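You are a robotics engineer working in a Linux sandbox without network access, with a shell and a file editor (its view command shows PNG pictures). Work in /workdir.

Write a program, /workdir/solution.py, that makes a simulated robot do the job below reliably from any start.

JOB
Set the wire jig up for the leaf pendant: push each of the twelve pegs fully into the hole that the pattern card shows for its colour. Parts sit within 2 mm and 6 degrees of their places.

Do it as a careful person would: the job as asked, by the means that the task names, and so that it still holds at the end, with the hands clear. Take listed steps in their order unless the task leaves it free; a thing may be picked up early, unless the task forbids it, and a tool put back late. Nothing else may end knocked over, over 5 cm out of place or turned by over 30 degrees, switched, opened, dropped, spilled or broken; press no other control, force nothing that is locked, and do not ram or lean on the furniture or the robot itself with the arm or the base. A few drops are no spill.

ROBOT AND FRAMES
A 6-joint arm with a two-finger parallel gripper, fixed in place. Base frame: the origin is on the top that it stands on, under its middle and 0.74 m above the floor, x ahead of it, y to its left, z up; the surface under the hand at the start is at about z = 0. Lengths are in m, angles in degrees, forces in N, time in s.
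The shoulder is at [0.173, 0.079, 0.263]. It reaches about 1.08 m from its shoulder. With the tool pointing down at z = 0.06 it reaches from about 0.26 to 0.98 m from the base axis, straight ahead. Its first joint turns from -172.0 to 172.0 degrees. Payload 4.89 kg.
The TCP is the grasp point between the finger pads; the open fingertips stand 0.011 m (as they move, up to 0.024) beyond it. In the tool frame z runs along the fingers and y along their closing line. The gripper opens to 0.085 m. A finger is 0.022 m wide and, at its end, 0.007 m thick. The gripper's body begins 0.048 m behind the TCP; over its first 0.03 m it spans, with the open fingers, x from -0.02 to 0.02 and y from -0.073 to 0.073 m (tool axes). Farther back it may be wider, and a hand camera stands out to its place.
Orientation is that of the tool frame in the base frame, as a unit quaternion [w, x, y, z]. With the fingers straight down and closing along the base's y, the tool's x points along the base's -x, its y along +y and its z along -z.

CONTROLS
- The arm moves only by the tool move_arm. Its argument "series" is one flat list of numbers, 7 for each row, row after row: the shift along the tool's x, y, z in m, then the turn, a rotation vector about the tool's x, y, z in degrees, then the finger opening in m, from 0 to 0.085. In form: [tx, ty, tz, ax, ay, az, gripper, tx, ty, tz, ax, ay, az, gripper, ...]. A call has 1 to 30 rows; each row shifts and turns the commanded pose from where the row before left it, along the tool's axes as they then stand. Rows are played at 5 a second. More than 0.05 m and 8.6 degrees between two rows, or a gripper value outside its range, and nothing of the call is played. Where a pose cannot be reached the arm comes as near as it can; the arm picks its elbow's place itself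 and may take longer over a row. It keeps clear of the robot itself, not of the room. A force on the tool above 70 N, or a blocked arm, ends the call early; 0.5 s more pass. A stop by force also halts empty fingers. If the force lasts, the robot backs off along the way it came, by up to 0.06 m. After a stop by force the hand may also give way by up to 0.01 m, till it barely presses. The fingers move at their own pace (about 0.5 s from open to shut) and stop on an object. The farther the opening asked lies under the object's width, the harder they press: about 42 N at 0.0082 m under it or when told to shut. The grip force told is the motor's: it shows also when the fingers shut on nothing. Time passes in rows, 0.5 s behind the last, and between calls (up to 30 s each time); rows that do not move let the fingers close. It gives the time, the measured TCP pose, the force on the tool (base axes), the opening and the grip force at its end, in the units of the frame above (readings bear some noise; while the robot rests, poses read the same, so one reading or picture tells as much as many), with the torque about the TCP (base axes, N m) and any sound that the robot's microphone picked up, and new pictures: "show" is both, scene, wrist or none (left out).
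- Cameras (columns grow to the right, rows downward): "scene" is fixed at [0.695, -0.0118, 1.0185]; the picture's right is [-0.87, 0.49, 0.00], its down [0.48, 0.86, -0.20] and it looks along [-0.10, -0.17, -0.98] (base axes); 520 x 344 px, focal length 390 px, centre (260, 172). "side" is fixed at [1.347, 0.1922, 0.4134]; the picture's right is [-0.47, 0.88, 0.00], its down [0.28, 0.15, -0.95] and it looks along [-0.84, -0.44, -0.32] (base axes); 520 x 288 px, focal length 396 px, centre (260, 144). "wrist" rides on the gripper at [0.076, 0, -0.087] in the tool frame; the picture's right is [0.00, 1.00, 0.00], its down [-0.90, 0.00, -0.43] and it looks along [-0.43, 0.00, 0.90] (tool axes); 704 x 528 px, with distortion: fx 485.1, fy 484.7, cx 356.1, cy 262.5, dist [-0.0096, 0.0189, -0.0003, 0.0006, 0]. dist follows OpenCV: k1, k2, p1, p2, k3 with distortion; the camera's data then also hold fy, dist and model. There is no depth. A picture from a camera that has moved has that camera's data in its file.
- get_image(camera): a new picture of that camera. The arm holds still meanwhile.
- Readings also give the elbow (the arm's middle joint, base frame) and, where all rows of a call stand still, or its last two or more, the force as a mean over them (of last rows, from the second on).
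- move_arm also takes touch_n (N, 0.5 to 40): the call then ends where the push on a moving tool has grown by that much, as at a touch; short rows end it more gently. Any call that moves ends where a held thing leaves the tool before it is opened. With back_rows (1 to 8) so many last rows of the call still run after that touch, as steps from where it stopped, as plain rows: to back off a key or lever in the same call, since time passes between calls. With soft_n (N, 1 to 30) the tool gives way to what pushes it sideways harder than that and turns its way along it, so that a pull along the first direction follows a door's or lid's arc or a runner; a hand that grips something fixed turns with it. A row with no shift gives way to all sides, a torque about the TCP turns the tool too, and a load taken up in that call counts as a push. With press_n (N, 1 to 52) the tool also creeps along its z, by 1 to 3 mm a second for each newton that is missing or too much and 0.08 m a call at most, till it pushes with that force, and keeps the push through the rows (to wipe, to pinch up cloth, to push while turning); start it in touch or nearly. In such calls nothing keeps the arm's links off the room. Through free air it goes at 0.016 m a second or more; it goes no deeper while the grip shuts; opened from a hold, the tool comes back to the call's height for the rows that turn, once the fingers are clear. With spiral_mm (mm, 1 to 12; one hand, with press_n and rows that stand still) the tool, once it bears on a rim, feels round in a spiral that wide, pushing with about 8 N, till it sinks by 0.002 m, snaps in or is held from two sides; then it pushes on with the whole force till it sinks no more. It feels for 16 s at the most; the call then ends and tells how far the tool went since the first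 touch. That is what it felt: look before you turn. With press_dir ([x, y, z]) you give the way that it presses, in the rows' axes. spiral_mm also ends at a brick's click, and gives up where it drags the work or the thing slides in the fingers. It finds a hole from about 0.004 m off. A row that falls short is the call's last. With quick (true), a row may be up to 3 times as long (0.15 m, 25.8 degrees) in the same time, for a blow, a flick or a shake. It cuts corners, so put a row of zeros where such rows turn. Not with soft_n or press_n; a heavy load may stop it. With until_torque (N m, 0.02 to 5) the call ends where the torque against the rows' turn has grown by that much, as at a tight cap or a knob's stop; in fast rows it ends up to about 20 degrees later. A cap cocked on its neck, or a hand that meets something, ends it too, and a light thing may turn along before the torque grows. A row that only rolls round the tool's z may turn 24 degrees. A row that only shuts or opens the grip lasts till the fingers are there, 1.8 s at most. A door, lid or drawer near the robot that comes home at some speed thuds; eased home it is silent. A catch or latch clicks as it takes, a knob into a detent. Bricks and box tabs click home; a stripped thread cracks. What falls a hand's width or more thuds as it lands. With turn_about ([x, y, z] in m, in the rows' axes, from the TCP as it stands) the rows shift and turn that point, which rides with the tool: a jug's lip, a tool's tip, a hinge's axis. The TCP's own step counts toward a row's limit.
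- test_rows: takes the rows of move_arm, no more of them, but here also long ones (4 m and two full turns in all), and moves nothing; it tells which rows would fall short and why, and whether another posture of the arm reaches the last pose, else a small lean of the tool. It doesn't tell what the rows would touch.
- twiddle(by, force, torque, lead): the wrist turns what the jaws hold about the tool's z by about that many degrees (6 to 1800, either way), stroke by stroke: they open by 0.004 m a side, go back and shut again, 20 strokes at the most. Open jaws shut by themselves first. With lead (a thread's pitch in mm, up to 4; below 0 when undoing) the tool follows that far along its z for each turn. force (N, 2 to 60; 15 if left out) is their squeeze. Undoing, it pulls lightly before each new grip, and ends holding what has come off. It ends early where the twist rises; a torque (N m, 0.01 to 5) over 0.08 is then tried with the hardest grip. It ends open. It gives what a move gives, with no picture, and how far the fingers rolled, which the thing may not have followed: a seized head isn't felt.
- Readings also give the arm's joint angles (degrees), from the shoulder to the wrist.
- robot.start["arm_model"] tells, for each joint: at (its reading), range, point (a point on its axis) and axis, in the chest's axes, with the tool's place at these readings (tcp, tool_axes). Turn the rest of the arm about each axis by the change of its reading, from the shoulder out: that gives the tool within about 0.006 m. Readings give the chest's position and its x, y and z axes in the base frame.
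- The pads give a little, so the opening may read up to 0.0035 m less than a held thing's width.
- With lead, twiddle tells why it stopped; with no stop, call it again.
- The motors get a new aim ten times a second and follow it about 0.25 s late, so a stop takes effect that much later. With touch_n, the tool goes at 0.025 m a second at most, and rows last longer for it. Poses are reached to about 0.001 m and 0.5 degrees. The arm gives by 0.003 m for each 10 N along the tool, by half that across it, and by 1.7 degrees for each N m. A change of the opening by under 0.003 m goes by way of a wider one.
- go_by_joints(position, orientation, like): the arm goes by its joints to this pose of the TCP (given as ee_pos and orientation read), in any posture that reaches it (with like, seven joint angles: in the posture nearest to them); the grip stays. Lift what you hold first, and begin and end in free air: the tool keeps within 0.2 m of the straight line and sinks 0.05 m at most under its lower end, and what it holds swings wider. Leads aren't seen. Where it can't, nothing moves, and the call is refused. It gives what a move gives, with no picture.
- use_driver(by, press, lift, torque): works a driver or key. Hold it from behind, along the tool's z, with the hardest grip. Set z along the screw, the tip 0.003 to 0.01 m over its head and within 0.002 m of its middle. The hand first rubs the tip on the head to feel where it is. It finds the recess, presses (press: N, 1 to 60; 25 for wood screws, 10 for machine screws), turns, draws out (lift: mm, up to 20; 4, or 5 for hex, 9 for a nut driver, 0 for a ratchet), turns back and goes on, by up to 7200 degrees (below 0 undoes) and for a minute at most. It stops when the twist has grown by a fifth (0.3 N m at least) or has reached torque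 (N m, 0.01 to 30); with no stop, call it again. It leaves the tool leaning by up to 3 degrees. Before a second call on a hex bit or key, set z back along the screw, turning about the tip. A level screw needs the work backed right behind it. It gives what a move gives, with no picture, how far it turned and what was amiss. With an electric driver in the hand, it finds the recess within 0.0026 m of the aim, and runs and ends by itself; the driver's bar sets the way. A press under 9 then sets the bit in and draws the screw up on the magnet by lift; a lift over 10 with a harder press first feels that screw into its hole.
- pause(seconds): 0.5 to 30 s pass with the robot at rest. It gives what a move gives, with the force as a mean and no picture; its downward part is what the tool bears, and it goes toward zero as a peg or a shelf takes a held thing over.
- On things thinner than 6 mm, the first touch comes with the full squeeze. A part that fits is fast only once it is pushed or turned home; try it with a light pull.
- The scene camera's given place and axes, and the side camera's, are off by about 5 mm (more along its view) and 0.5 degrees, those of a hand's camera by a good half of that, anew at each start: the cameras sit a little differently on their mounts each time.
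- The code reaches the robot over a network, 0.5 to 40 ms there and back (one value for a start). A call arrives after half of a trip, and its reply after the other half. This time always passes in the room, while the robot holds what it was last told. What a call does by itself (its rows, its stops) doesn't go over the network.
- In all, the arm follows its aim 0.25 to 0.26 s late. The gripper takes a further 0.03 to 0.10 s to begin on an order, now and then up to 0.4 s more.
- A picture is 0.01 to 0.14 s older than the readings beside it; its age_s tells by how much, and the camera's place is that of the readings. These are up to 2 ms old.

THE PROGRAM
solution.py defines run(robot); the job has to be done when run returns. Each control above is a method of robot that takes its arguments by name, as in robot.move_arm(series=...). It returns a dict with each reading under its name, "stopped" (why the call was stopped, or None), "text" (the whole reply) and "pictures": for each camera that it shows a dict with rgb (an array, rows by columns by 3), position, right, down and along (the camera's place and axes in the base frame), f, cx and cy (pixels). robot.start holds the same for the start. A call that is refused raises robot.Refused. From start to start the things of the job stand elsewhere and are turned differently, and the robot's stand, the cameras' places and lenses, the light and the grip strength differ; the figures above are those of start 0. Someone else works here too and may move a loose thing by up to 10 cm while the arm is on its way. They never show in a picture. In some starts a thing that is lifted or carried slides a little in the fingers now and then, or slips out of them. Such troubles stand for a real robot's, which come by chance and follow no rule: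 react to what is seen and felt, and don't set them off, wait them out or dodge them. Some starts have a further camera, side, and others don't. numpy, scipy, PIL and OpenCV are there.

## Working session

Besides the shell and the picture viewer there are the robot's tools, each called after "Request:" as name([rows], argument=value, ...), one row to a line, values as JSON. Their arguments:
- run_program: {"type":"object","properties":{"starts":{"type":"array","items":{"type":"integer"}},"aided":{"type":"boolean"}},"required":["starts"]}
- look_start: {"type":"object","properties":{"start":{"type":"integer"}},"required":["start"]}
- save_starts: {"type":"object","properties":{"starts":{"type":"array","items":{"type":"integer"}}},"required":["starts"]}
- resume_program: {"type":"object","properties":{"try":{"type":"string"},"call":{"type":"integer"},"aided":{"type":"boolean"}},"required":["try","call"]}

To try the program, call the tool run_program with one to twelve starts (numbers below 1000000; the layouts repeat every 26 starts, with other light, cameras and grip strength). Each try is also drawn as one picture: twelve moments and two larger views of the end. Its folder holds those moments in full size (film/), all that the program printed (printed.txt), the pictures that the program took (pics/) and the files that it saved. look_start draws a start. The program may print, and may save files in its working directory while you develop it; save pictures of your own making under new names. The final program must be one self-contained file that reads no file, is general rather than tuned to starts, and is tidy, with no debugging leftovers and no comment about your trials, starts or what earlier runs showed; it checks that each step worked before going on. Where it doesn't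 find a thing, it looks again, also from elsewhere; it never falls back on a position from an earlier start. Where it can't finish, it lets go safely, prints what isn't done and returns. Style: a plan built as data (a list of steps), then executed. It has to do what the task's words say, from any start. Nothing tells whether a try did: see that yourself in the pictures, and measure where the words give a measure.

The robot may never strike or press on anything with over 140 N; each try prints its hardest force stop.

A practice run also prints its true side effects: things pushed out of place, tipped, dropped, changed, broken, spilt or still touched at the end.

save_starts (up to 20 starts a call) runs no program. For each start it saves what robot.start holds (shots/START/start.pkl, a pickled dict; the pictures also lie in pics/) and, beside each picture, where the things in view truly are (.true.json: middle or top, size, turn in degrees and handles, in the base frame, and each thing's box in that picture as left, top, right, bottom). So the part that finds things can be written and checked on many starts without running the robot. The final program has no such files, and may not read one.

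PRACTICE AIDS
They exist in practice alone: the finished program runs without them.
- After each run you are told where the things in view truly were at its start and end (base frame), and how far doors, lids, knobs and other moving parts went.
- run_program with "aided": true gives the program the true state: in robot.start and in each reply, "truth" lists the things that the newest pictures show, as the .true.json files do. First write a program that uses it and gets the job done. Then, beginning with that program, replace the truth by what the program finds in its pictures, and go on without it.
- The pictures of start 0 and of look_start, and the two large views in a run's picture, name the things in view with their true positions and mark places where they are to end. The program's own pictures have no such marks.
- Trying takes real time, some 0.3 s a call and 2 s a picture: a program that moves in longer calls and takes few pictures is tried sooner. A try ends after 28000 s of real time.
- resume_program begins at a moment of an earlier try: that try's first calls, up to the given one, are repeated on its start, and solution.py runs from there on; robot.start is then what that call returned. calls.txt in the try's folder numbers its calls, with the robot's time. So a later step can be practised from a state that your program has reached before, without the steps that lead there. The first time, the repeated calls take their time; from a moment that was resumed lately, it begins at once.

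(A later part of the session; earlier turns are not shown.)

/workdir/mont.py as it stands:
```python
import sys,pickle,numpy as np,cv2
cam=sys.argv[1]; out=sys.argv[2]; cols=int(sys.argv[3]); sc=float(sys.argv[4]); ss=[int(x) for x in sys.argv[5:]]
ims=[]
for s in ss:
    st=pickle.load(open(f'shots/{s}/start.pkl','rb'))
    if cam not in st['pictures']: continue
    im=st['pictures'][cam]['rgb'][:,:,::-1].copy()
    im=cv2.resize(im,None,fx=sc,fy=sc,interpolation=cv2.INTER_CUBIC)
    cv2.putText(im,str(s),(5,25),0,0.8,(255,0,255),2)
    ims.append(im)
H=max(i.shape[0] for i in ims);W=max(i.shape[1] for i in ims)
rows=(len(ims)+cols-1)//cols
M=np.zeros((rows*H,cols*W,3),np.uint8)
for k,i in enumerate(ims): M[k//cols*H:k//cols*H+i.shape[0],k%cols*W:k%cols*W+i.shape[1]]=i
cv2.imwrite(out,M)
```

View /workdir/v/a.png

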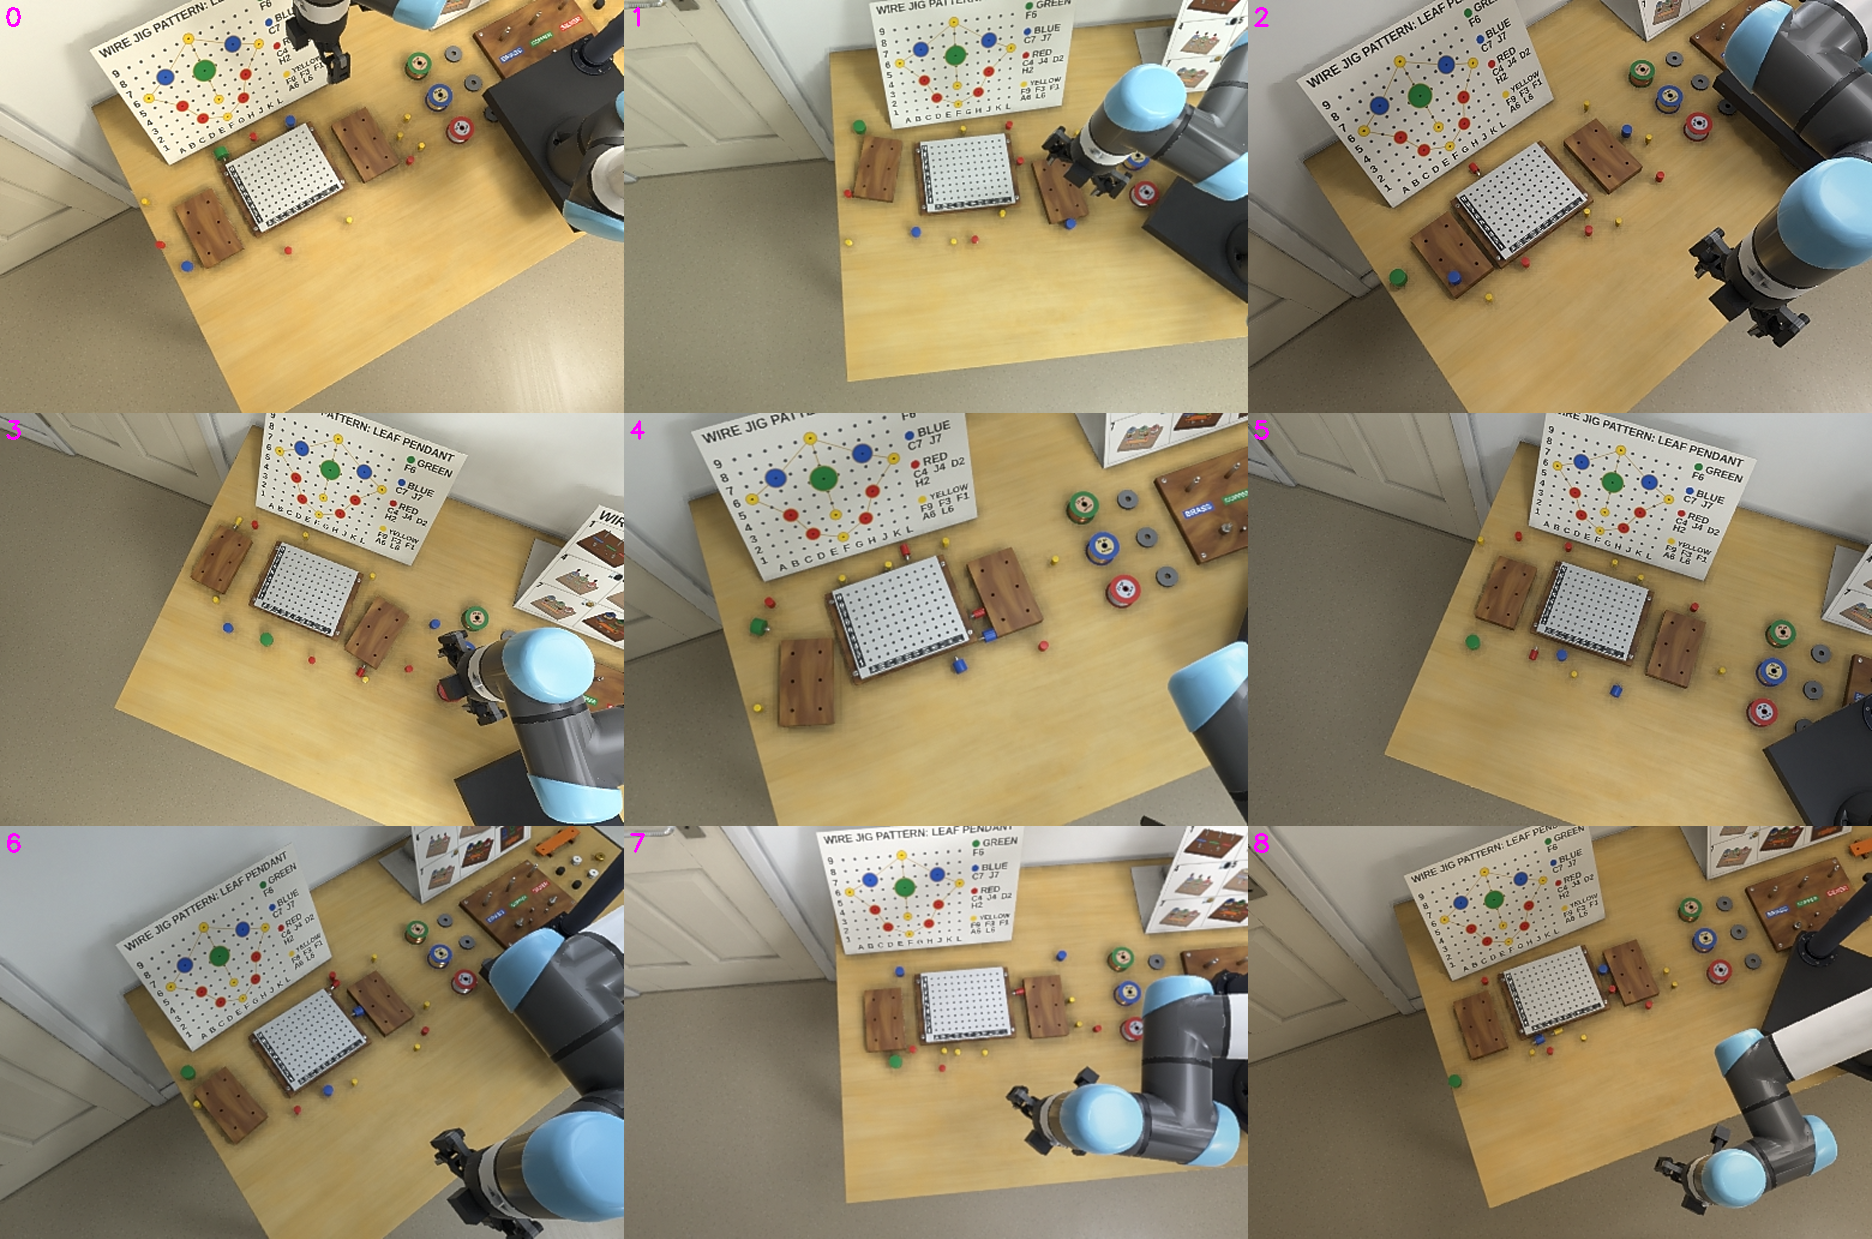

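View /workdir/v/b.png

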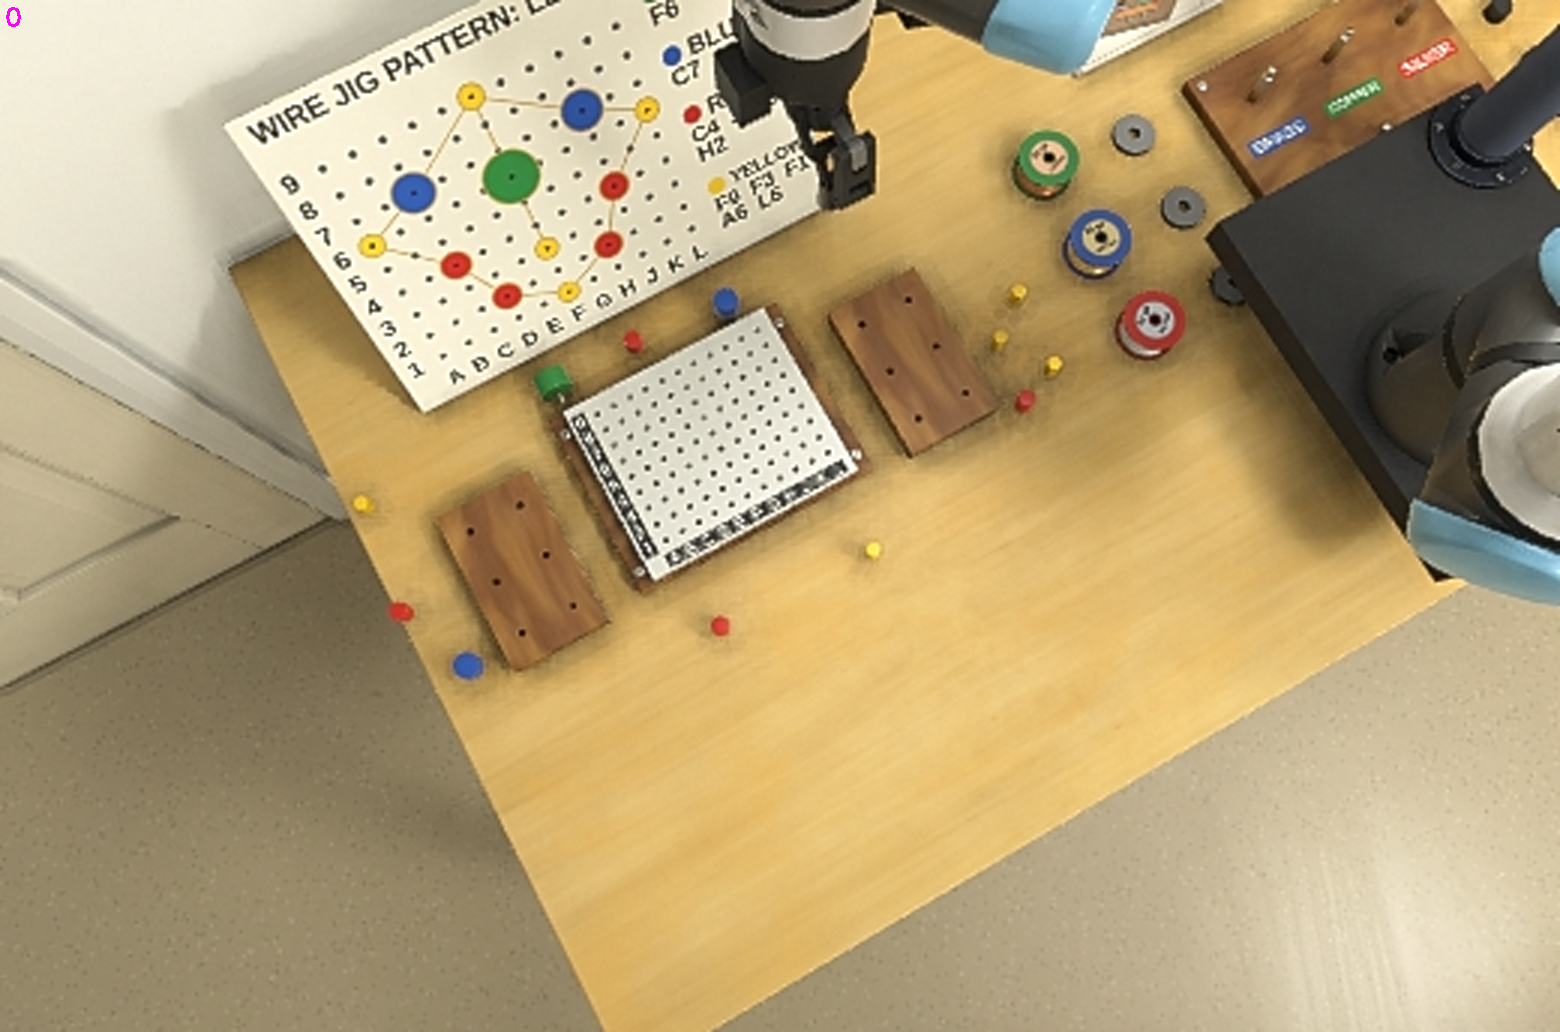

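```bash
cd /workdir; python3 mont.py scene v/a.png 3 1.2 9 10 11 12 13 14 15 16 17; python3 mont.py scene v/b.png 3 1.2 18 19 20 21 22 23 24 25 26; grep -E "==|tilt| 9[01]$| 8[0-9]$|0\.0[2-9].\]" all_truth.txt | cut -c1-70 | awk '/==/{printf "\n%s %s:",$1,$2;next}{printf " | %s %s %s",$1,$6,$NF}'
```

```text
== 0: | green 0.015] 91
== 1:
== 2: | blue 0.027] 0 | red 0.008] 90
== 3: | red 0.008] 90 | yellow 0.006] 90
== 4: | blue 0.011] 91 | blue 0.011] 91 | green 0.015] 91 | red 0.008] 90 | red 0.008] 90
== 5: | blue 0.011] 91 | red 0.008] 90
== 6: | blue 0.011] 91 | red 0.008] 90
== 7: | red 0.008] 90
== 8: | blue 0.011] 91 | yellow 0.006] 90
== 9: | red 0.008] 90 | yellow 0.006] 90
== 10: | green 0.015] 91 | yellow 0.006] 90
== 11: | red 0.008] 90
== 12: | yellow 0.006] 90
== 13: | yellow 0.006] 90
== 14:
== 15: | yellow 0.006] 90
== 16:
== 17:
== 18:
== 19: | green 0.015] 91
== 20:
== 21: | red 0.008] 90
== 22: | red 0.008] 90
== 23: | yellow 0.006] 90
== 24:
== 25: | red 0.008] 90
== 26: | green 0.015] 91
== 27:
== 28: | blue 0.027] 0 | red 0.008] 90
== 29: | red 0.008] 90 | yellow 0.006] 90
== 30: | blue 0.011] 91 | blue 0.011] 91 | green 0.015] 91 | red 0.008] 90 | red 0.008] 90
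== 31: | blue 0.011] 91 | red 0.008] 90
```

View /workdir/v/a.png

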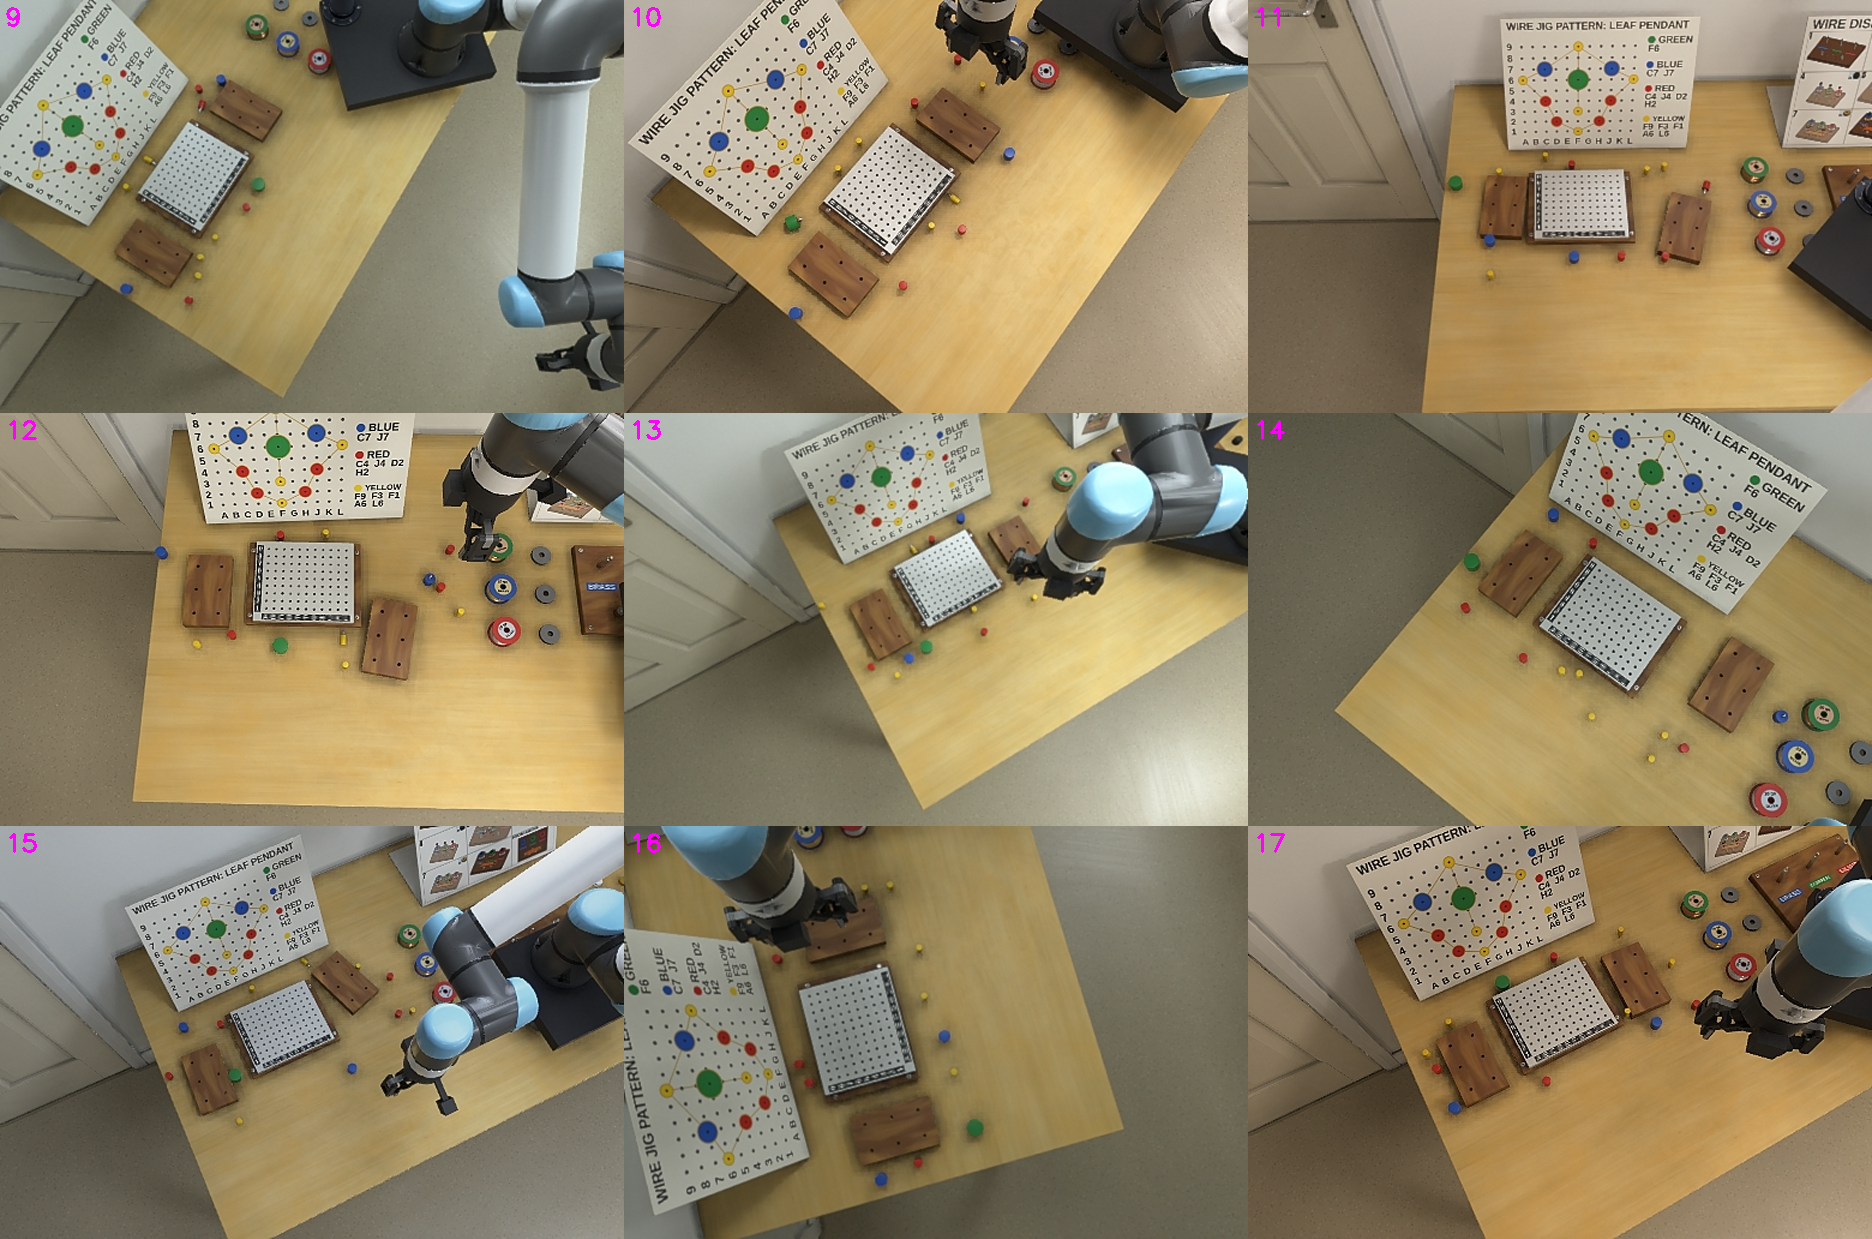

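View /workdir/v/b.png

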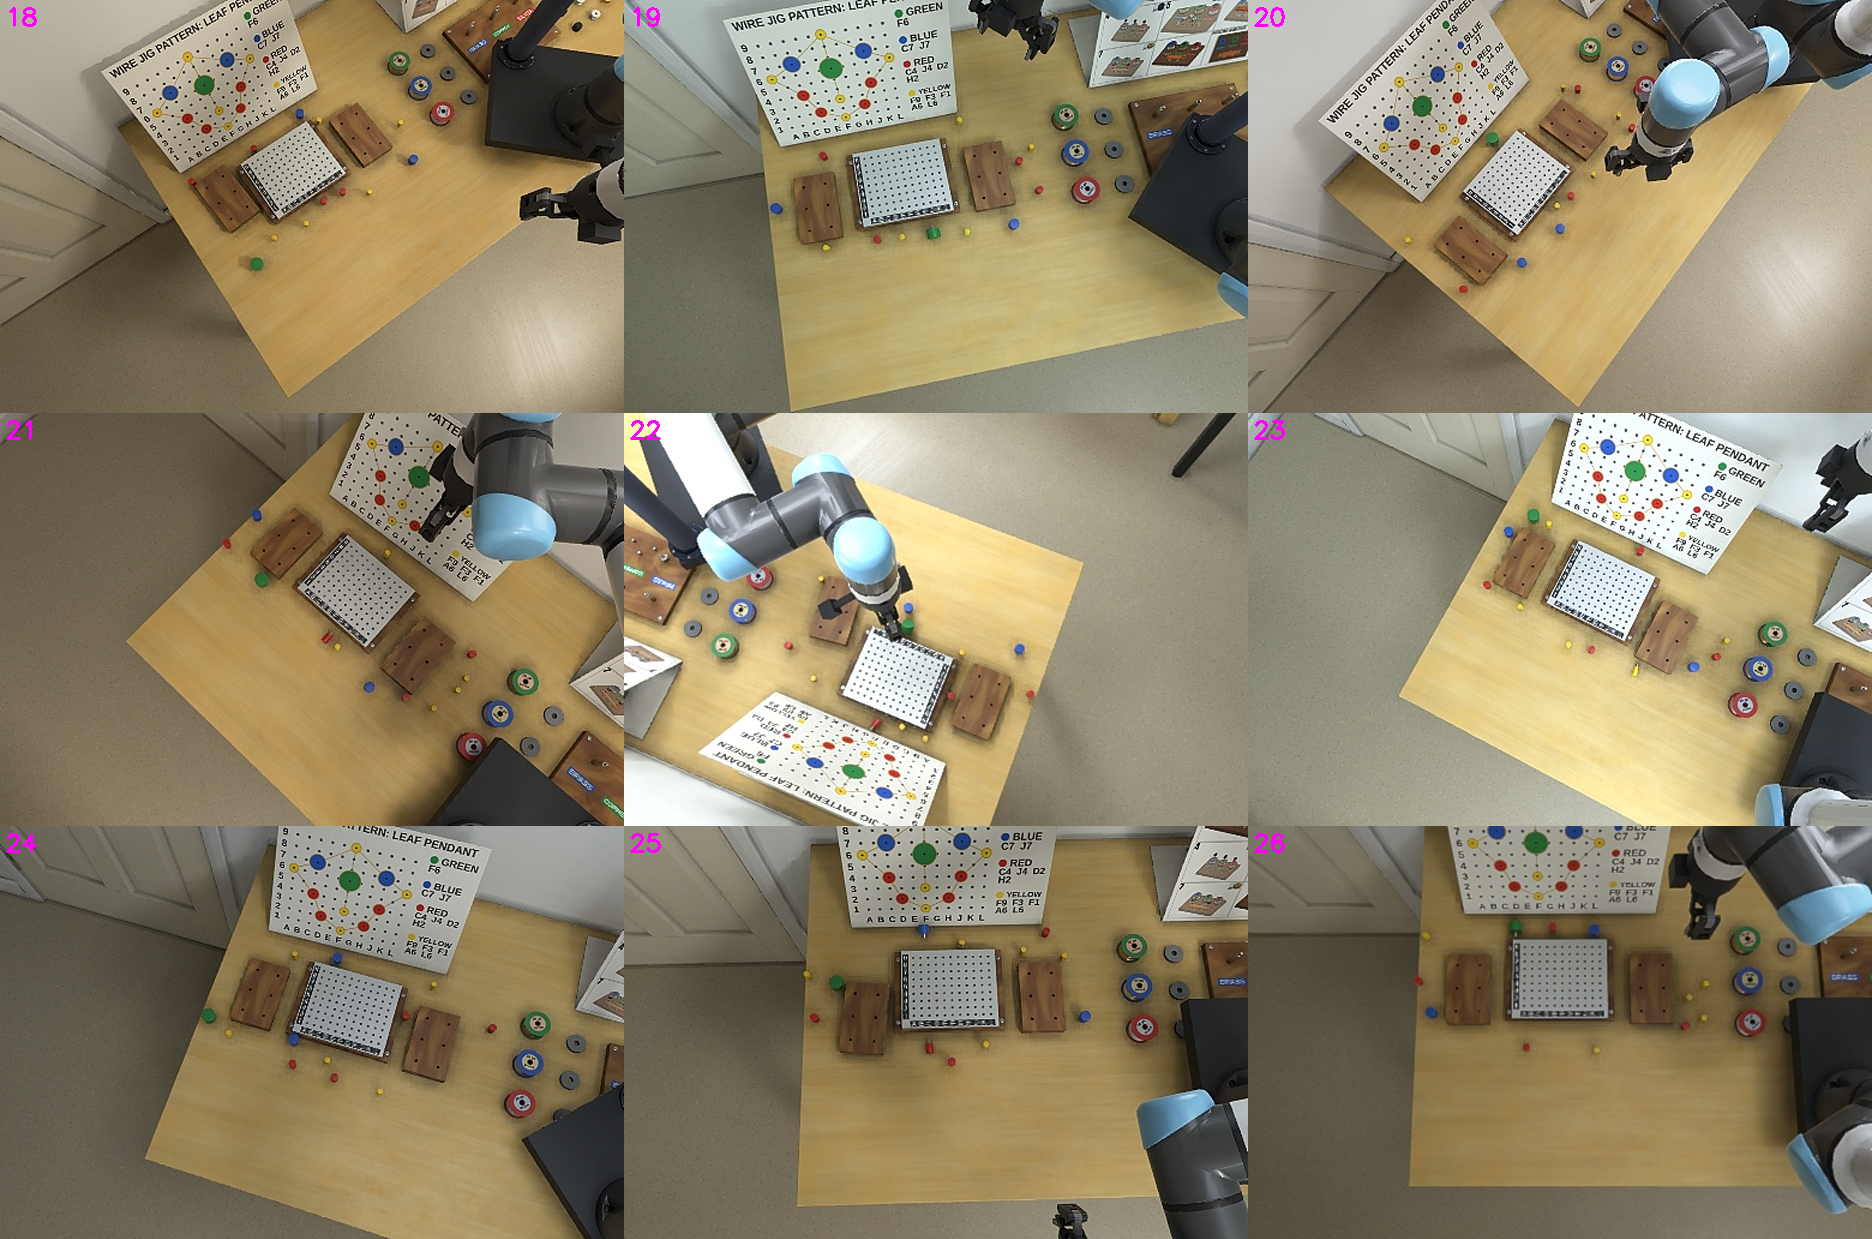

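```bash
cd /workdir; awk '/==/{s=$2} /jig peg/{ if ($NF!=0) print s,$0}' all_truth.txt | head -70; grep -E "==|card|holder" all_truth.txt | cut -c1-75 | grep -B1 -E "card|holder" | head -80
```

```text
0     green jig peg [0.706, -0.387, 0.015] 0.03 -1.0 91
2     red jig peg [0.644, -0.394, 0.008] 0.016 -1.0 90
3     red jig peg [0.228, -0.502, 0.008] 0.016 -53.0 90
3     yellow jig peg [0.367, -0.961, 0.006] 0.012 -49.0 90
4     blue jig peg [0.541, 0.204, 0.011] 0.022 -45.0 91
4     blue jig peg [0.566, 0.27, 0.011] 0.022 -125.0 91
4     green jig peg [0.914, 0.359, 0.015] 0.03 -82.0 91
4     red jig peg [0.575, 0.173, 0.008] 0.016 -41.0 90
4     red jig peg [0.743, 0.117, 0.008] 0.016 -136.0 90
5     blue jig peg [0.339, -0.451, 0.011] 0.022 123.0 91
5     red jig peg [0.462, -0.599, 0.008] 0.016 -44.0 90
6     blue jig peg [0.428, -0.318, 0.011] 0.022 84.0 91
6     red jig peg [0.426, -0.41, 0.008] 0.016 107.0 90
7     red jig peg [0.197, -0.549, 0.008] 0.016 -124.0 90
8     blue jig peg [0.366, -0.679, 0.011] 0.022 53.0 91
8     yellow jig peg [0.327, -0.648, 0.006] 0.012 51.0 90
9     red jig peg [0.031, -0.545, 0.008] 0.016 63.0 90
9     yellow jig peg [0.136, -0.688, 0.006] 0.012 -45.0 90
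10     green jig peg [0.775, -0.33, 0.015] 0.03 -117.0 91
10     yellow jig peg [0.544, -0.119, 0.006] 0.012 -1.0 90
11     red jig peg [0.074, -0.456, 0.008] 0.016 -65.0 90
12     blue jig peg [0.503, -0.239, 0.016] 0.022 -34.0 180
12     yellow jig peg [0.68, -0.114, 0.006] 0.012 0.0 90
13     yellow jig peg [0.288, -0.766, 0.006] 0.012 136.0 90
14     blue jig peg [0.315, -0.266, 0.016] 0.022 100.0 180
15     yellow jig peg [0.361, 0.532, 0.006] 0.012 -73.0 90
19     green jig peg [0.396, -0.542, 0.015] 0.03 -48.0 91
21     red jig peg [0.537, -0.156, 0.008] 0.016 178.0 90
22     green jig peg [0.298, -0.527, 0.013] 0.03 -6.0 40
22     red jig peg [0.147, -0.705, 0.008] 0.016 114.0 90
23     yellow jig peg [0.507, -0.097, 0.006] 0.012 -173.0 90
25     blue jig peg [0.661, -0.411, 0.012] 0.022 -11.0 62
25     red jig peg [0.654, -0.155, 0.008] 0.016 5.0 90
26     green jig peg [0.706, -0.387, 0.015] 0.03 -1.0 91
28     red jig peg [0.644, -0.394, 0.008] 0.016 -1.0 90
29     red jig peg [0.228, -0.502, 0.008] 0.016 -53.0 90
29     yellow jig peg [0.367, -0.961, 0.006] 0.012 -49.0 90
30     blue jig peg [0.541, 0.204, 0.011] 0.022 -45.0 91
30     blue jig peg [0.566, 0.27, 0.011] 0.022 -125.0 91
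30     green jig peg [0.914, 0.359, 0.015] 0.03 -82.0 91
30     red jig peg [0.575, 0.173, 0.008] 0.016 -41.0 90
30     red jig peg [0.743, 0.117, 0.008] 0.016 -136.0 90
31     blue jig peg [0.339, -0.45, 0.011] 0.022 123.0 91
31     red jig peg [0.462, -0.598, 0.008] 0.016 -44.0 90
== 0 [0.4763, -0.3632, 0.2839] [0.0, 0.0, 1.0, 0.0] ['scene', 'wrist', 'sid
    pattern card [0.61, -0.524, 0.133] 0.42 180.0 0
    peg holder [0.415, -0.255, 0.011] 0.09 -180.0 0
== 1 [0.2292, -0.402, 0.2603] [0.0, 0.0, 1.0, 0.0] ['scene', 'wrist', 'side
    pattern card [0.074, -0.731, 0.133] 0.42 137.0 0
    peg holder [0.166, -0.4, 0.011] 0.09 142.0 0
--
== 3 [0.1309, -0.4201, 0.3114] [0.0, 0.0, 1.0, 0.0] ['scene', 'wrist', 'sid
    peg holder [0.159, -0.57, 0.011] 0.09 124.0 0
--
== 7 [0.4519, -0.3665, 0.2543] [0.0, -0.001, 1.0, 0.0] ['scene', 'wrist', '
    peg holder [0.184, -0.474, 0.011] 0.09 135.0 0
--
== 10 [0.4191, -0.18, 0.2932] [0.0, 0.0, 1.0, -0.001] ['scene', 'wrist', 's
    peg holder [0.415, -0.205, 0.011] 0.09 -180.0 0
--
== 12 [0.52, -0.2116, 0.3198] [0.0, 0.0, 1.0, -0.001] ['scene', 'wrist', 's
    peg holder [0.587, -0.112, 0.011] 0.09 170.0 0
== 13 [0.408, -0.4737, 0.291] [0.0, -0.001, 1.0, 0.0] ['scene', 'wrist', 's
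    peg holder [0.219, -0.509, 0.011] 0.09 135.0 0
    peg holder [0.495, -0.785, 0.011] 0.09 135.0 0
--
== 15 [-0.072, 0.4986, 0.2455] [0.0, 0.0, 1.0, 0.0] ['scene', 'wrist', 'sid
    peg holder [0.266, 0.468, 0.011] 0.09 -72.0 0
== 16 [0.4575, -0.218, 0.333] [-0.001, 0.0, 1.0, -0.001] ['scene', 'wrist',
    pattern card [0.553, -0.471, 0.133] 0.42 -179.0 0
    peg holder [0.365, -0.205, 0.011] 0.09 -180.0 0
    peg holder [0.755, -0.205, 0.011] 0.09 -180.0 0
== 17 [0.355, -0.3661, 0.309] [0.0, -0.001, 1.0, 0.0] ['scene', 'wrist', 's
    peg holder [0.149, -0.521, 0.011] 0.09 131.0 0
--
== 19 [0.0954, -0.5927, 0.3102] [0.0, 0.0, 1.0, 0.0] ['scene', 'wrist', 'si
    pattern card [0.21, -0.872, 0.133] 0.42 136.0 0
    peg holder [0.219, -0.509, 0.011] 0.09 135.0 0
== 20 [0.3793, -0.3742, 0.2512] [0.0, -0.001, 1.0, -0.001] ['scene', 'wrist
    peg holder [0.184, -0.474, 0.011] 0.09 135.0 0
== 21 [0.4943, -0.3783, 0.3301] [0.0, 0.0, 1.0, 0.0] ['scene', 'wrist', 'si
    pattern card [0.561, -0.522, 0.133] 0.42 -178.0 0
    peg holder [0.365, -0.255, 0.011] 0.09 -180.0 0
    peg holder [0.755, -0.255, 0.011] 0.09 -180.0 0
== 22 [0.2599, -0.5541, 0.3485] [0.0, 0.0, 1.0, 0.0] ['scene', 'wrist', 'si
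    pattern card [0.045, -0.763, 0.133] 0.42 135.0 0
    peg holder [0.163, -0.423, 0.011] 0.09 142.0 0
    peg holder [0.389, -0.749, 0.011] 0.09 135.0 0
== 23 [0.375, -0.4652, 0.2989] [0.0, 0.0, 1.0, 0.0] ['scene', 'wrist', 'sid
    pattern card [0.66, -0.474, 0.133] 0.42 180.0 0
--
== 26 [0.4058, -0.3186, 0.3138] [0.0, 0.0, 1.0, 0.0] ['scene', 'wrist', 'si
    pattern card [0.61, -0.524, 0.133] 0.42 180.0 0
    peg holder [0.415, -0.255, 0.011] 0.09 -180.0 0
== 27 [0.2019, -0.495, 0.2469] [0.0, 0.0, 1.0, 0.0] ['scene', 'wrist', 'sid
    pattern card [0.074, -0.731, 0.133] 0.42 137.0 0
    peg holder [0.166, -0.4, 0.011] 0.09 142.0 0
== 28 [0.2749, -0.4254, 0.3354] [0.0, 0.0, 1.0, 0.0] ['scene', 'wrist', 'si
    peg holder [0.415, -0.255, 0.011] 0.09 -180.0 0
== 29 [0.3815, -0.2817, 0.2612] [0.0, 0.0, 1.0, 0.0] ['scene', 'wrist', 'si
    peg holder [0.159, -0.57, 0.011] 0.09 124.0 0
== 30 [0.4444, 0.168, 0.2645] [0.0, 0.0, 1.0, 0.0] ['scene', 'wrist', 'side
    peg holder [0.544, 0.113, 0.011] 0.09 -135.0 0
== 31 [0.327, -0.3118, 0.2723] [0.0, 0.0, 1.0, 0.0] ['scene', 'wrist', 'sid
    peg holder [0.184, -0.474, 0.011] 0.09 135.0 0
```

Request:
look_start(start=4)

```text
t: 0.0
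ee_pos: [0.2798, 0.4796, 0.2868]
orientation: [0.0, 0.0, 1.0, 0.0]
wrist_force: [0.6, 0.0, 0.0]
torque: [-0.03, -0.01, 0.01]
grip_width: 0.0852
gripper_force: 0.1
joint angles: [50.7, 6.9, 0.0, 106.6, 113.5, 90.0, 50.7]
elbow: [0.0848, 0.0452, 0.685]
chest position: [-0.0, -0.0001, 0.2629]
chest axes: [[1.0, -0.0002, 0.0], [0.0002, 1.0, 0.0], [0.0, 0.0, 1.0]]
pictures: runs/003_start4/pics/000_scene.png, runs/003_start4/pics/000_wrist.png, runs/003_start4/pics/000_side.png
```

View /workdir/runs/003_start4/pics/000_scene.png

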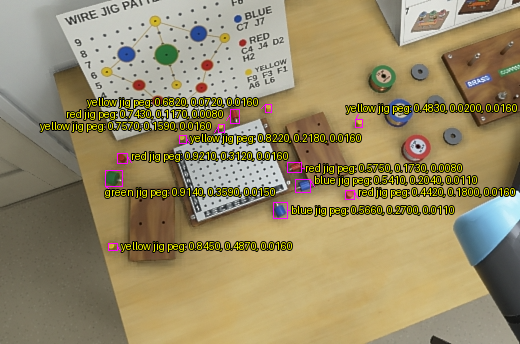

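```bash
cd /workdir; python3 mont.py wrist v/a.png 3 0.9 16 21 22 13 19 12; python3 mont.py side v/b.png 3 1.2 4 12 22 25 14 6
```

```text
(no output)
```

View /workdir/v/a.png

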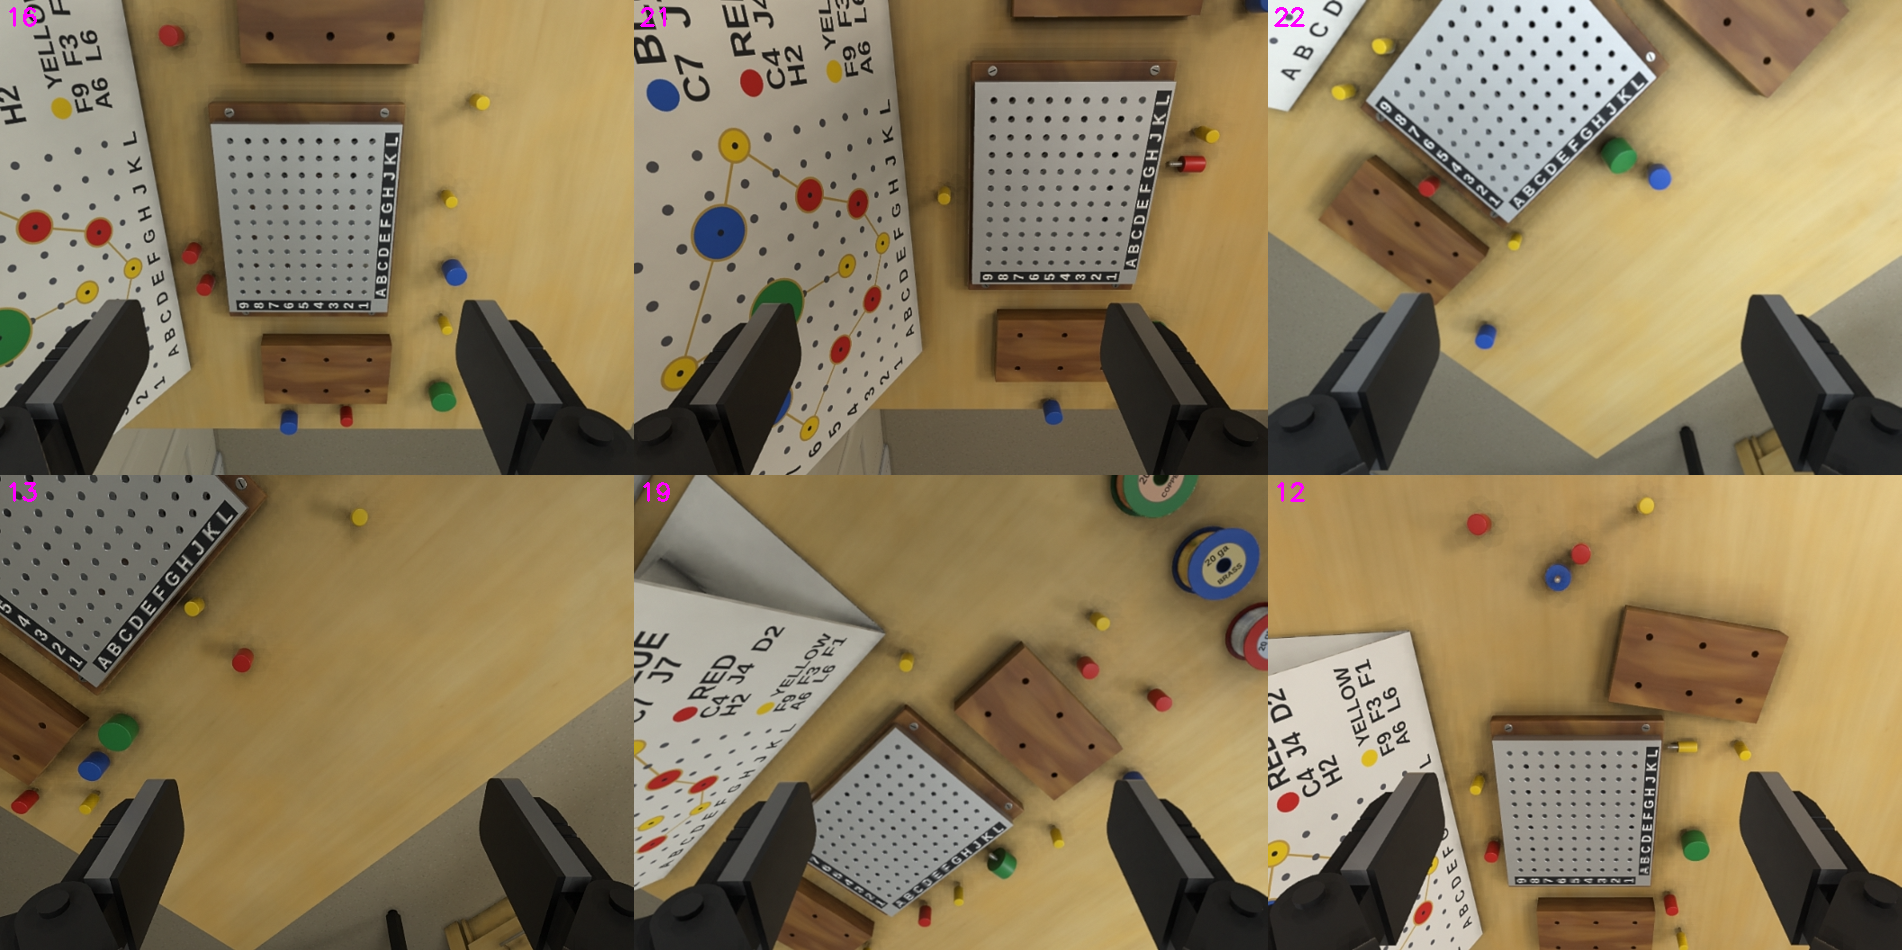

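View /workdir/v/b.png

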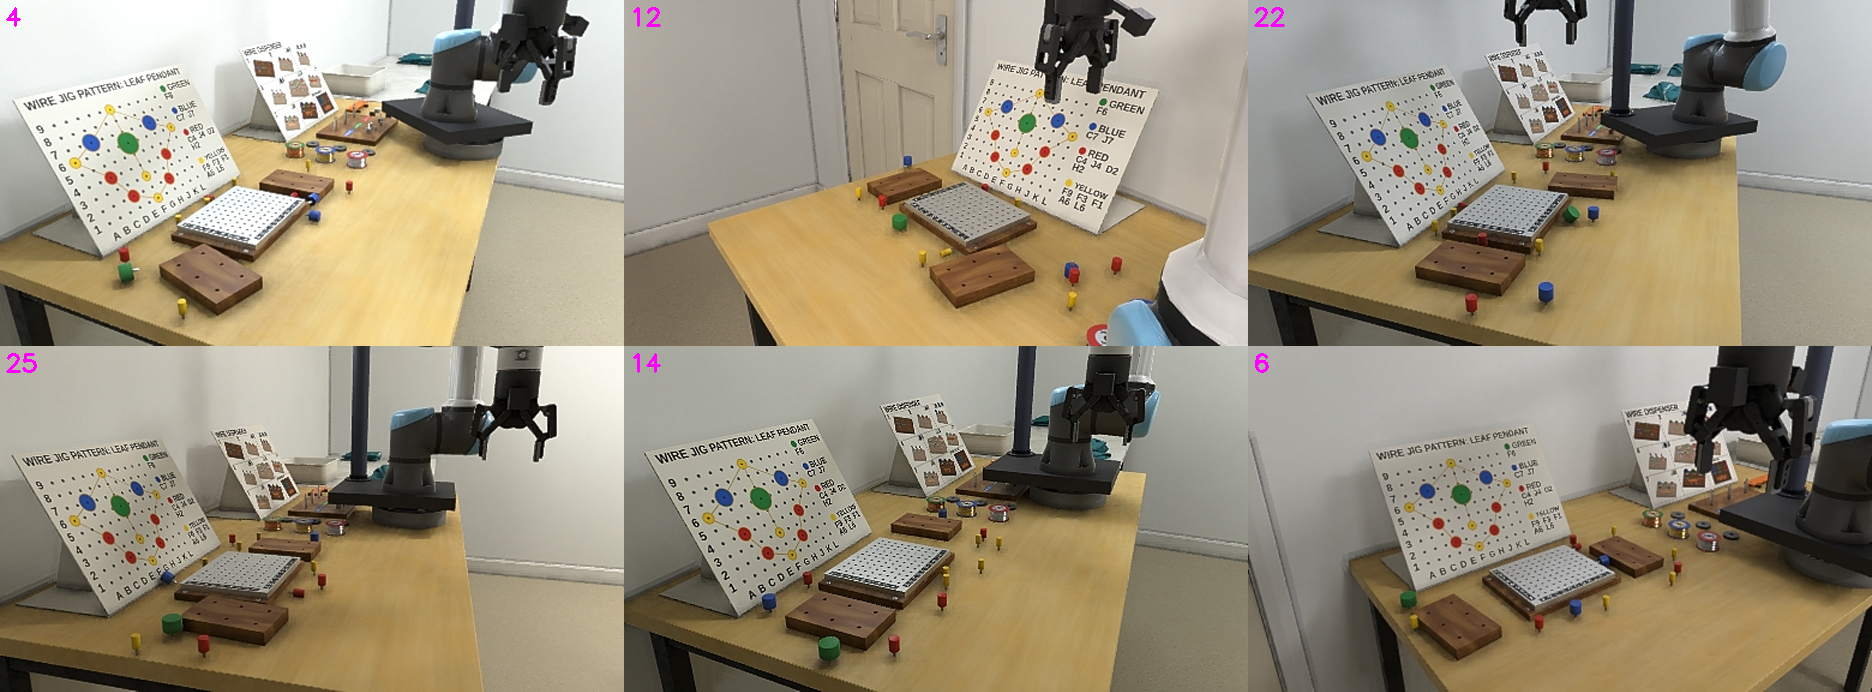

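```bash
cd /workdir; cat > base.py <<'E'
import pickle, os, time
import numpy as np
from scipy.spatial.transform import Rotation as Rot
def quatR(q): return Rot.from_quat([q[1],q[2],q[3],q[0]]).as_matrix()
def down(yaw):
    c,s=np.cos(np.radians(yaw)),np.sin(np.radians(yaw))
    return np.array([[c,-s,0],[s,c,0],[0,0,1]])@np.diag([-1.,1,-1])
class A:
    def __init__(s,robot):
        s.r=robot; s.last=robot.start; s.g=0.085; s.log=[]
        s.p=np.array(s.last['ee_pos']); s.R=quatR(s.last['orientation'])
    def note(s,r,tag=''):
        s.last=r; s.log.append((tag,r))
        print(tag,'t',r['t'],'pos',r['ee_pos'],'q',r['orientation'],'F',r['wrist_force'],'T',r['torque'],'w',r['grip_width'],'gf',r['gripper_force'],r['stopped'])
        return r
    def sync(s):
        s.p=np.array(s.last['ee_pos']); s.R=quatR(s.last['orientation'])
    def go(s,p,R=None,g=None,step=0.04,tag='',hold=0,**kw):
        p=np.array(p,float); R=s.R if R is None else R
        if g is not None: s.g=g
        rv=Rot.from_matrix(s.R.T@R).as_rotvec()
        n=int(max(1,np.ceil(np.linalg.norm(p-s.p)/step),np.ceil(np.degrees(np.linalg.norm(rv))/8)))
        rows=[];Rk=s.R.copy();dR=Rot.from_rotvec(rv/n).as_matrix()
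        for k in range(n):
            rows.append(list(Rk.T@(p-s.p)/n)+list(np.degrees(rv/n))+[s.g]); Rk=Rk@dR
        rows+= [[0]*6+[s.g]]*hold
        for i in range(0,len(rows),30):
            k=dict(kw)
            if i+30<len(rows): k.pop('show',None)
            r=s.r.move_arm(series=[float(x) for row in rows[i:i+30] for x in row],**k)
        s.p=p;s.R=R
        print('   cmd',np.round(p,4), 'err mm',np.round((np.array(r['ee_pos'])-p)*1000,2),'deg',np.round(np.degrees(Rot.from_matrix(quatR(r['orientation'])@R.T).as_rotvec()),2))
        return s.note(r,tag)
    def save(s): pickle.dump(s.log,open('log.pkl','wb'))
E
cat base.py > solution.py; cat >> solution.py <<'E'
def run(robot):
    print(os.getcwd(), os.listdir('.'), os.path.exists('/workdir/base.py'), os.cpu_count())
    print([x for x in dir(robot) if not x.startswith('_')])
    print(robot.start.get('truth'))
    a=A(robot)
    c=np.array([0.61,-0.255,0])
    a.go([0.55,-0.25,0.25],down(0),show='both',tag='v0')
    print(a.last['text']); print(a.last.keys()); print(a.last['truth'])
    a.go([0.61,-0.255,0.12],down(0),show='both',tag='v1')
    a.go([0.61,-0.255,0.07],down(0),show='both',tag='v2')
    a.go([0.61,-0.255,0.12],down(-90),show='both',tag='v3')
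    a.go([0.61,-0.255,0.07],down(-90),show='both',tag='v4')
    a.go([0.61,-0.255,0.12],down(-135),show='both',tag='v5')
    a.go([0.61,-0.255,0.12],down(45),show='both',tag='v6')
    a.go([0.61,-0.255,0.12],down(100),show='both',tag='v7')
    R=down(-90)
    a.go([0.61,-0.255,0.2],R,tag='v8',show='wrist')
    a.go([0.61,-0.255,0.2],R@Rot.from_euler('y',-30,degrees=True).as_matrix(),tag='v9',show='both')
    a.go([0.679,-0.128,0.12],R,tag='v10',show='wrist')
    a.go([0.679,-0.128,0.06],R,g=0.04,tag='v11',show='wrist')
    a.go([0.679,-0.128,0.06],R,g=0.0,tag='v12',show='wrist',hold=3)
    a.go([0.679,-0.128,0.06],R,g=0.016,tag='v13',show='wrist',hold=3)
    a.go([0.60,-0.05,0.06],R,g=0.0,tag='v14',hold=3)
    a.go([0.60,-0.05,0.0],R,step=0.003,tag='touch shut',touch_n=3,show='both'); print(a.last['text']); a.sync()
    a.go([0.60,-0.05,0.06],R,g=0.02,tag='up')
    a.go([0.60,-0.05,0.0],R,step=0.003,tag='touch 20',touch_n=3); a.sync()
    a.go([0.60,-0.05,0.06],R,g=0.04,tag='up')
    a.go([0.60,-0.05,0.0],R,step=0.003,tag='touch 40',touch_n=3); a.sync()
    a.go([0.60,-0.05,0.06],R,g=0.06,tag='up')
    a.go([0.60,-0.05,0.0],R,step=0.003,tag='touch 60',touch_n=3); a.sync()
    a.go([0.60,-0.05,0.06],R,g=0.085,tag='up')
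    a.go([0.60,-0.05,0.0],R,step=0.003,tag='touch 85',touch_n=3); a.sync()
    a.go([0.60,-0.05,0.08],R,g=0.0,tag='up')
    a.go([0.61,-0.255,0.08],R,g=0.0,tag='up')
    a.go([0.61,-0.255,0.02],R,step=0.003,tag='touch jig',touch_n=3); a.sync()
    a.go([0.61,-0.255,0.15],R,g=0.0,tag='up')
    print(robot.test_rows(series=[0,0,0.05,0,0,0,0.02, 0.9,0,0,0,0,0,0.02]))
    a.save()
E
```

```text
(no output)
```

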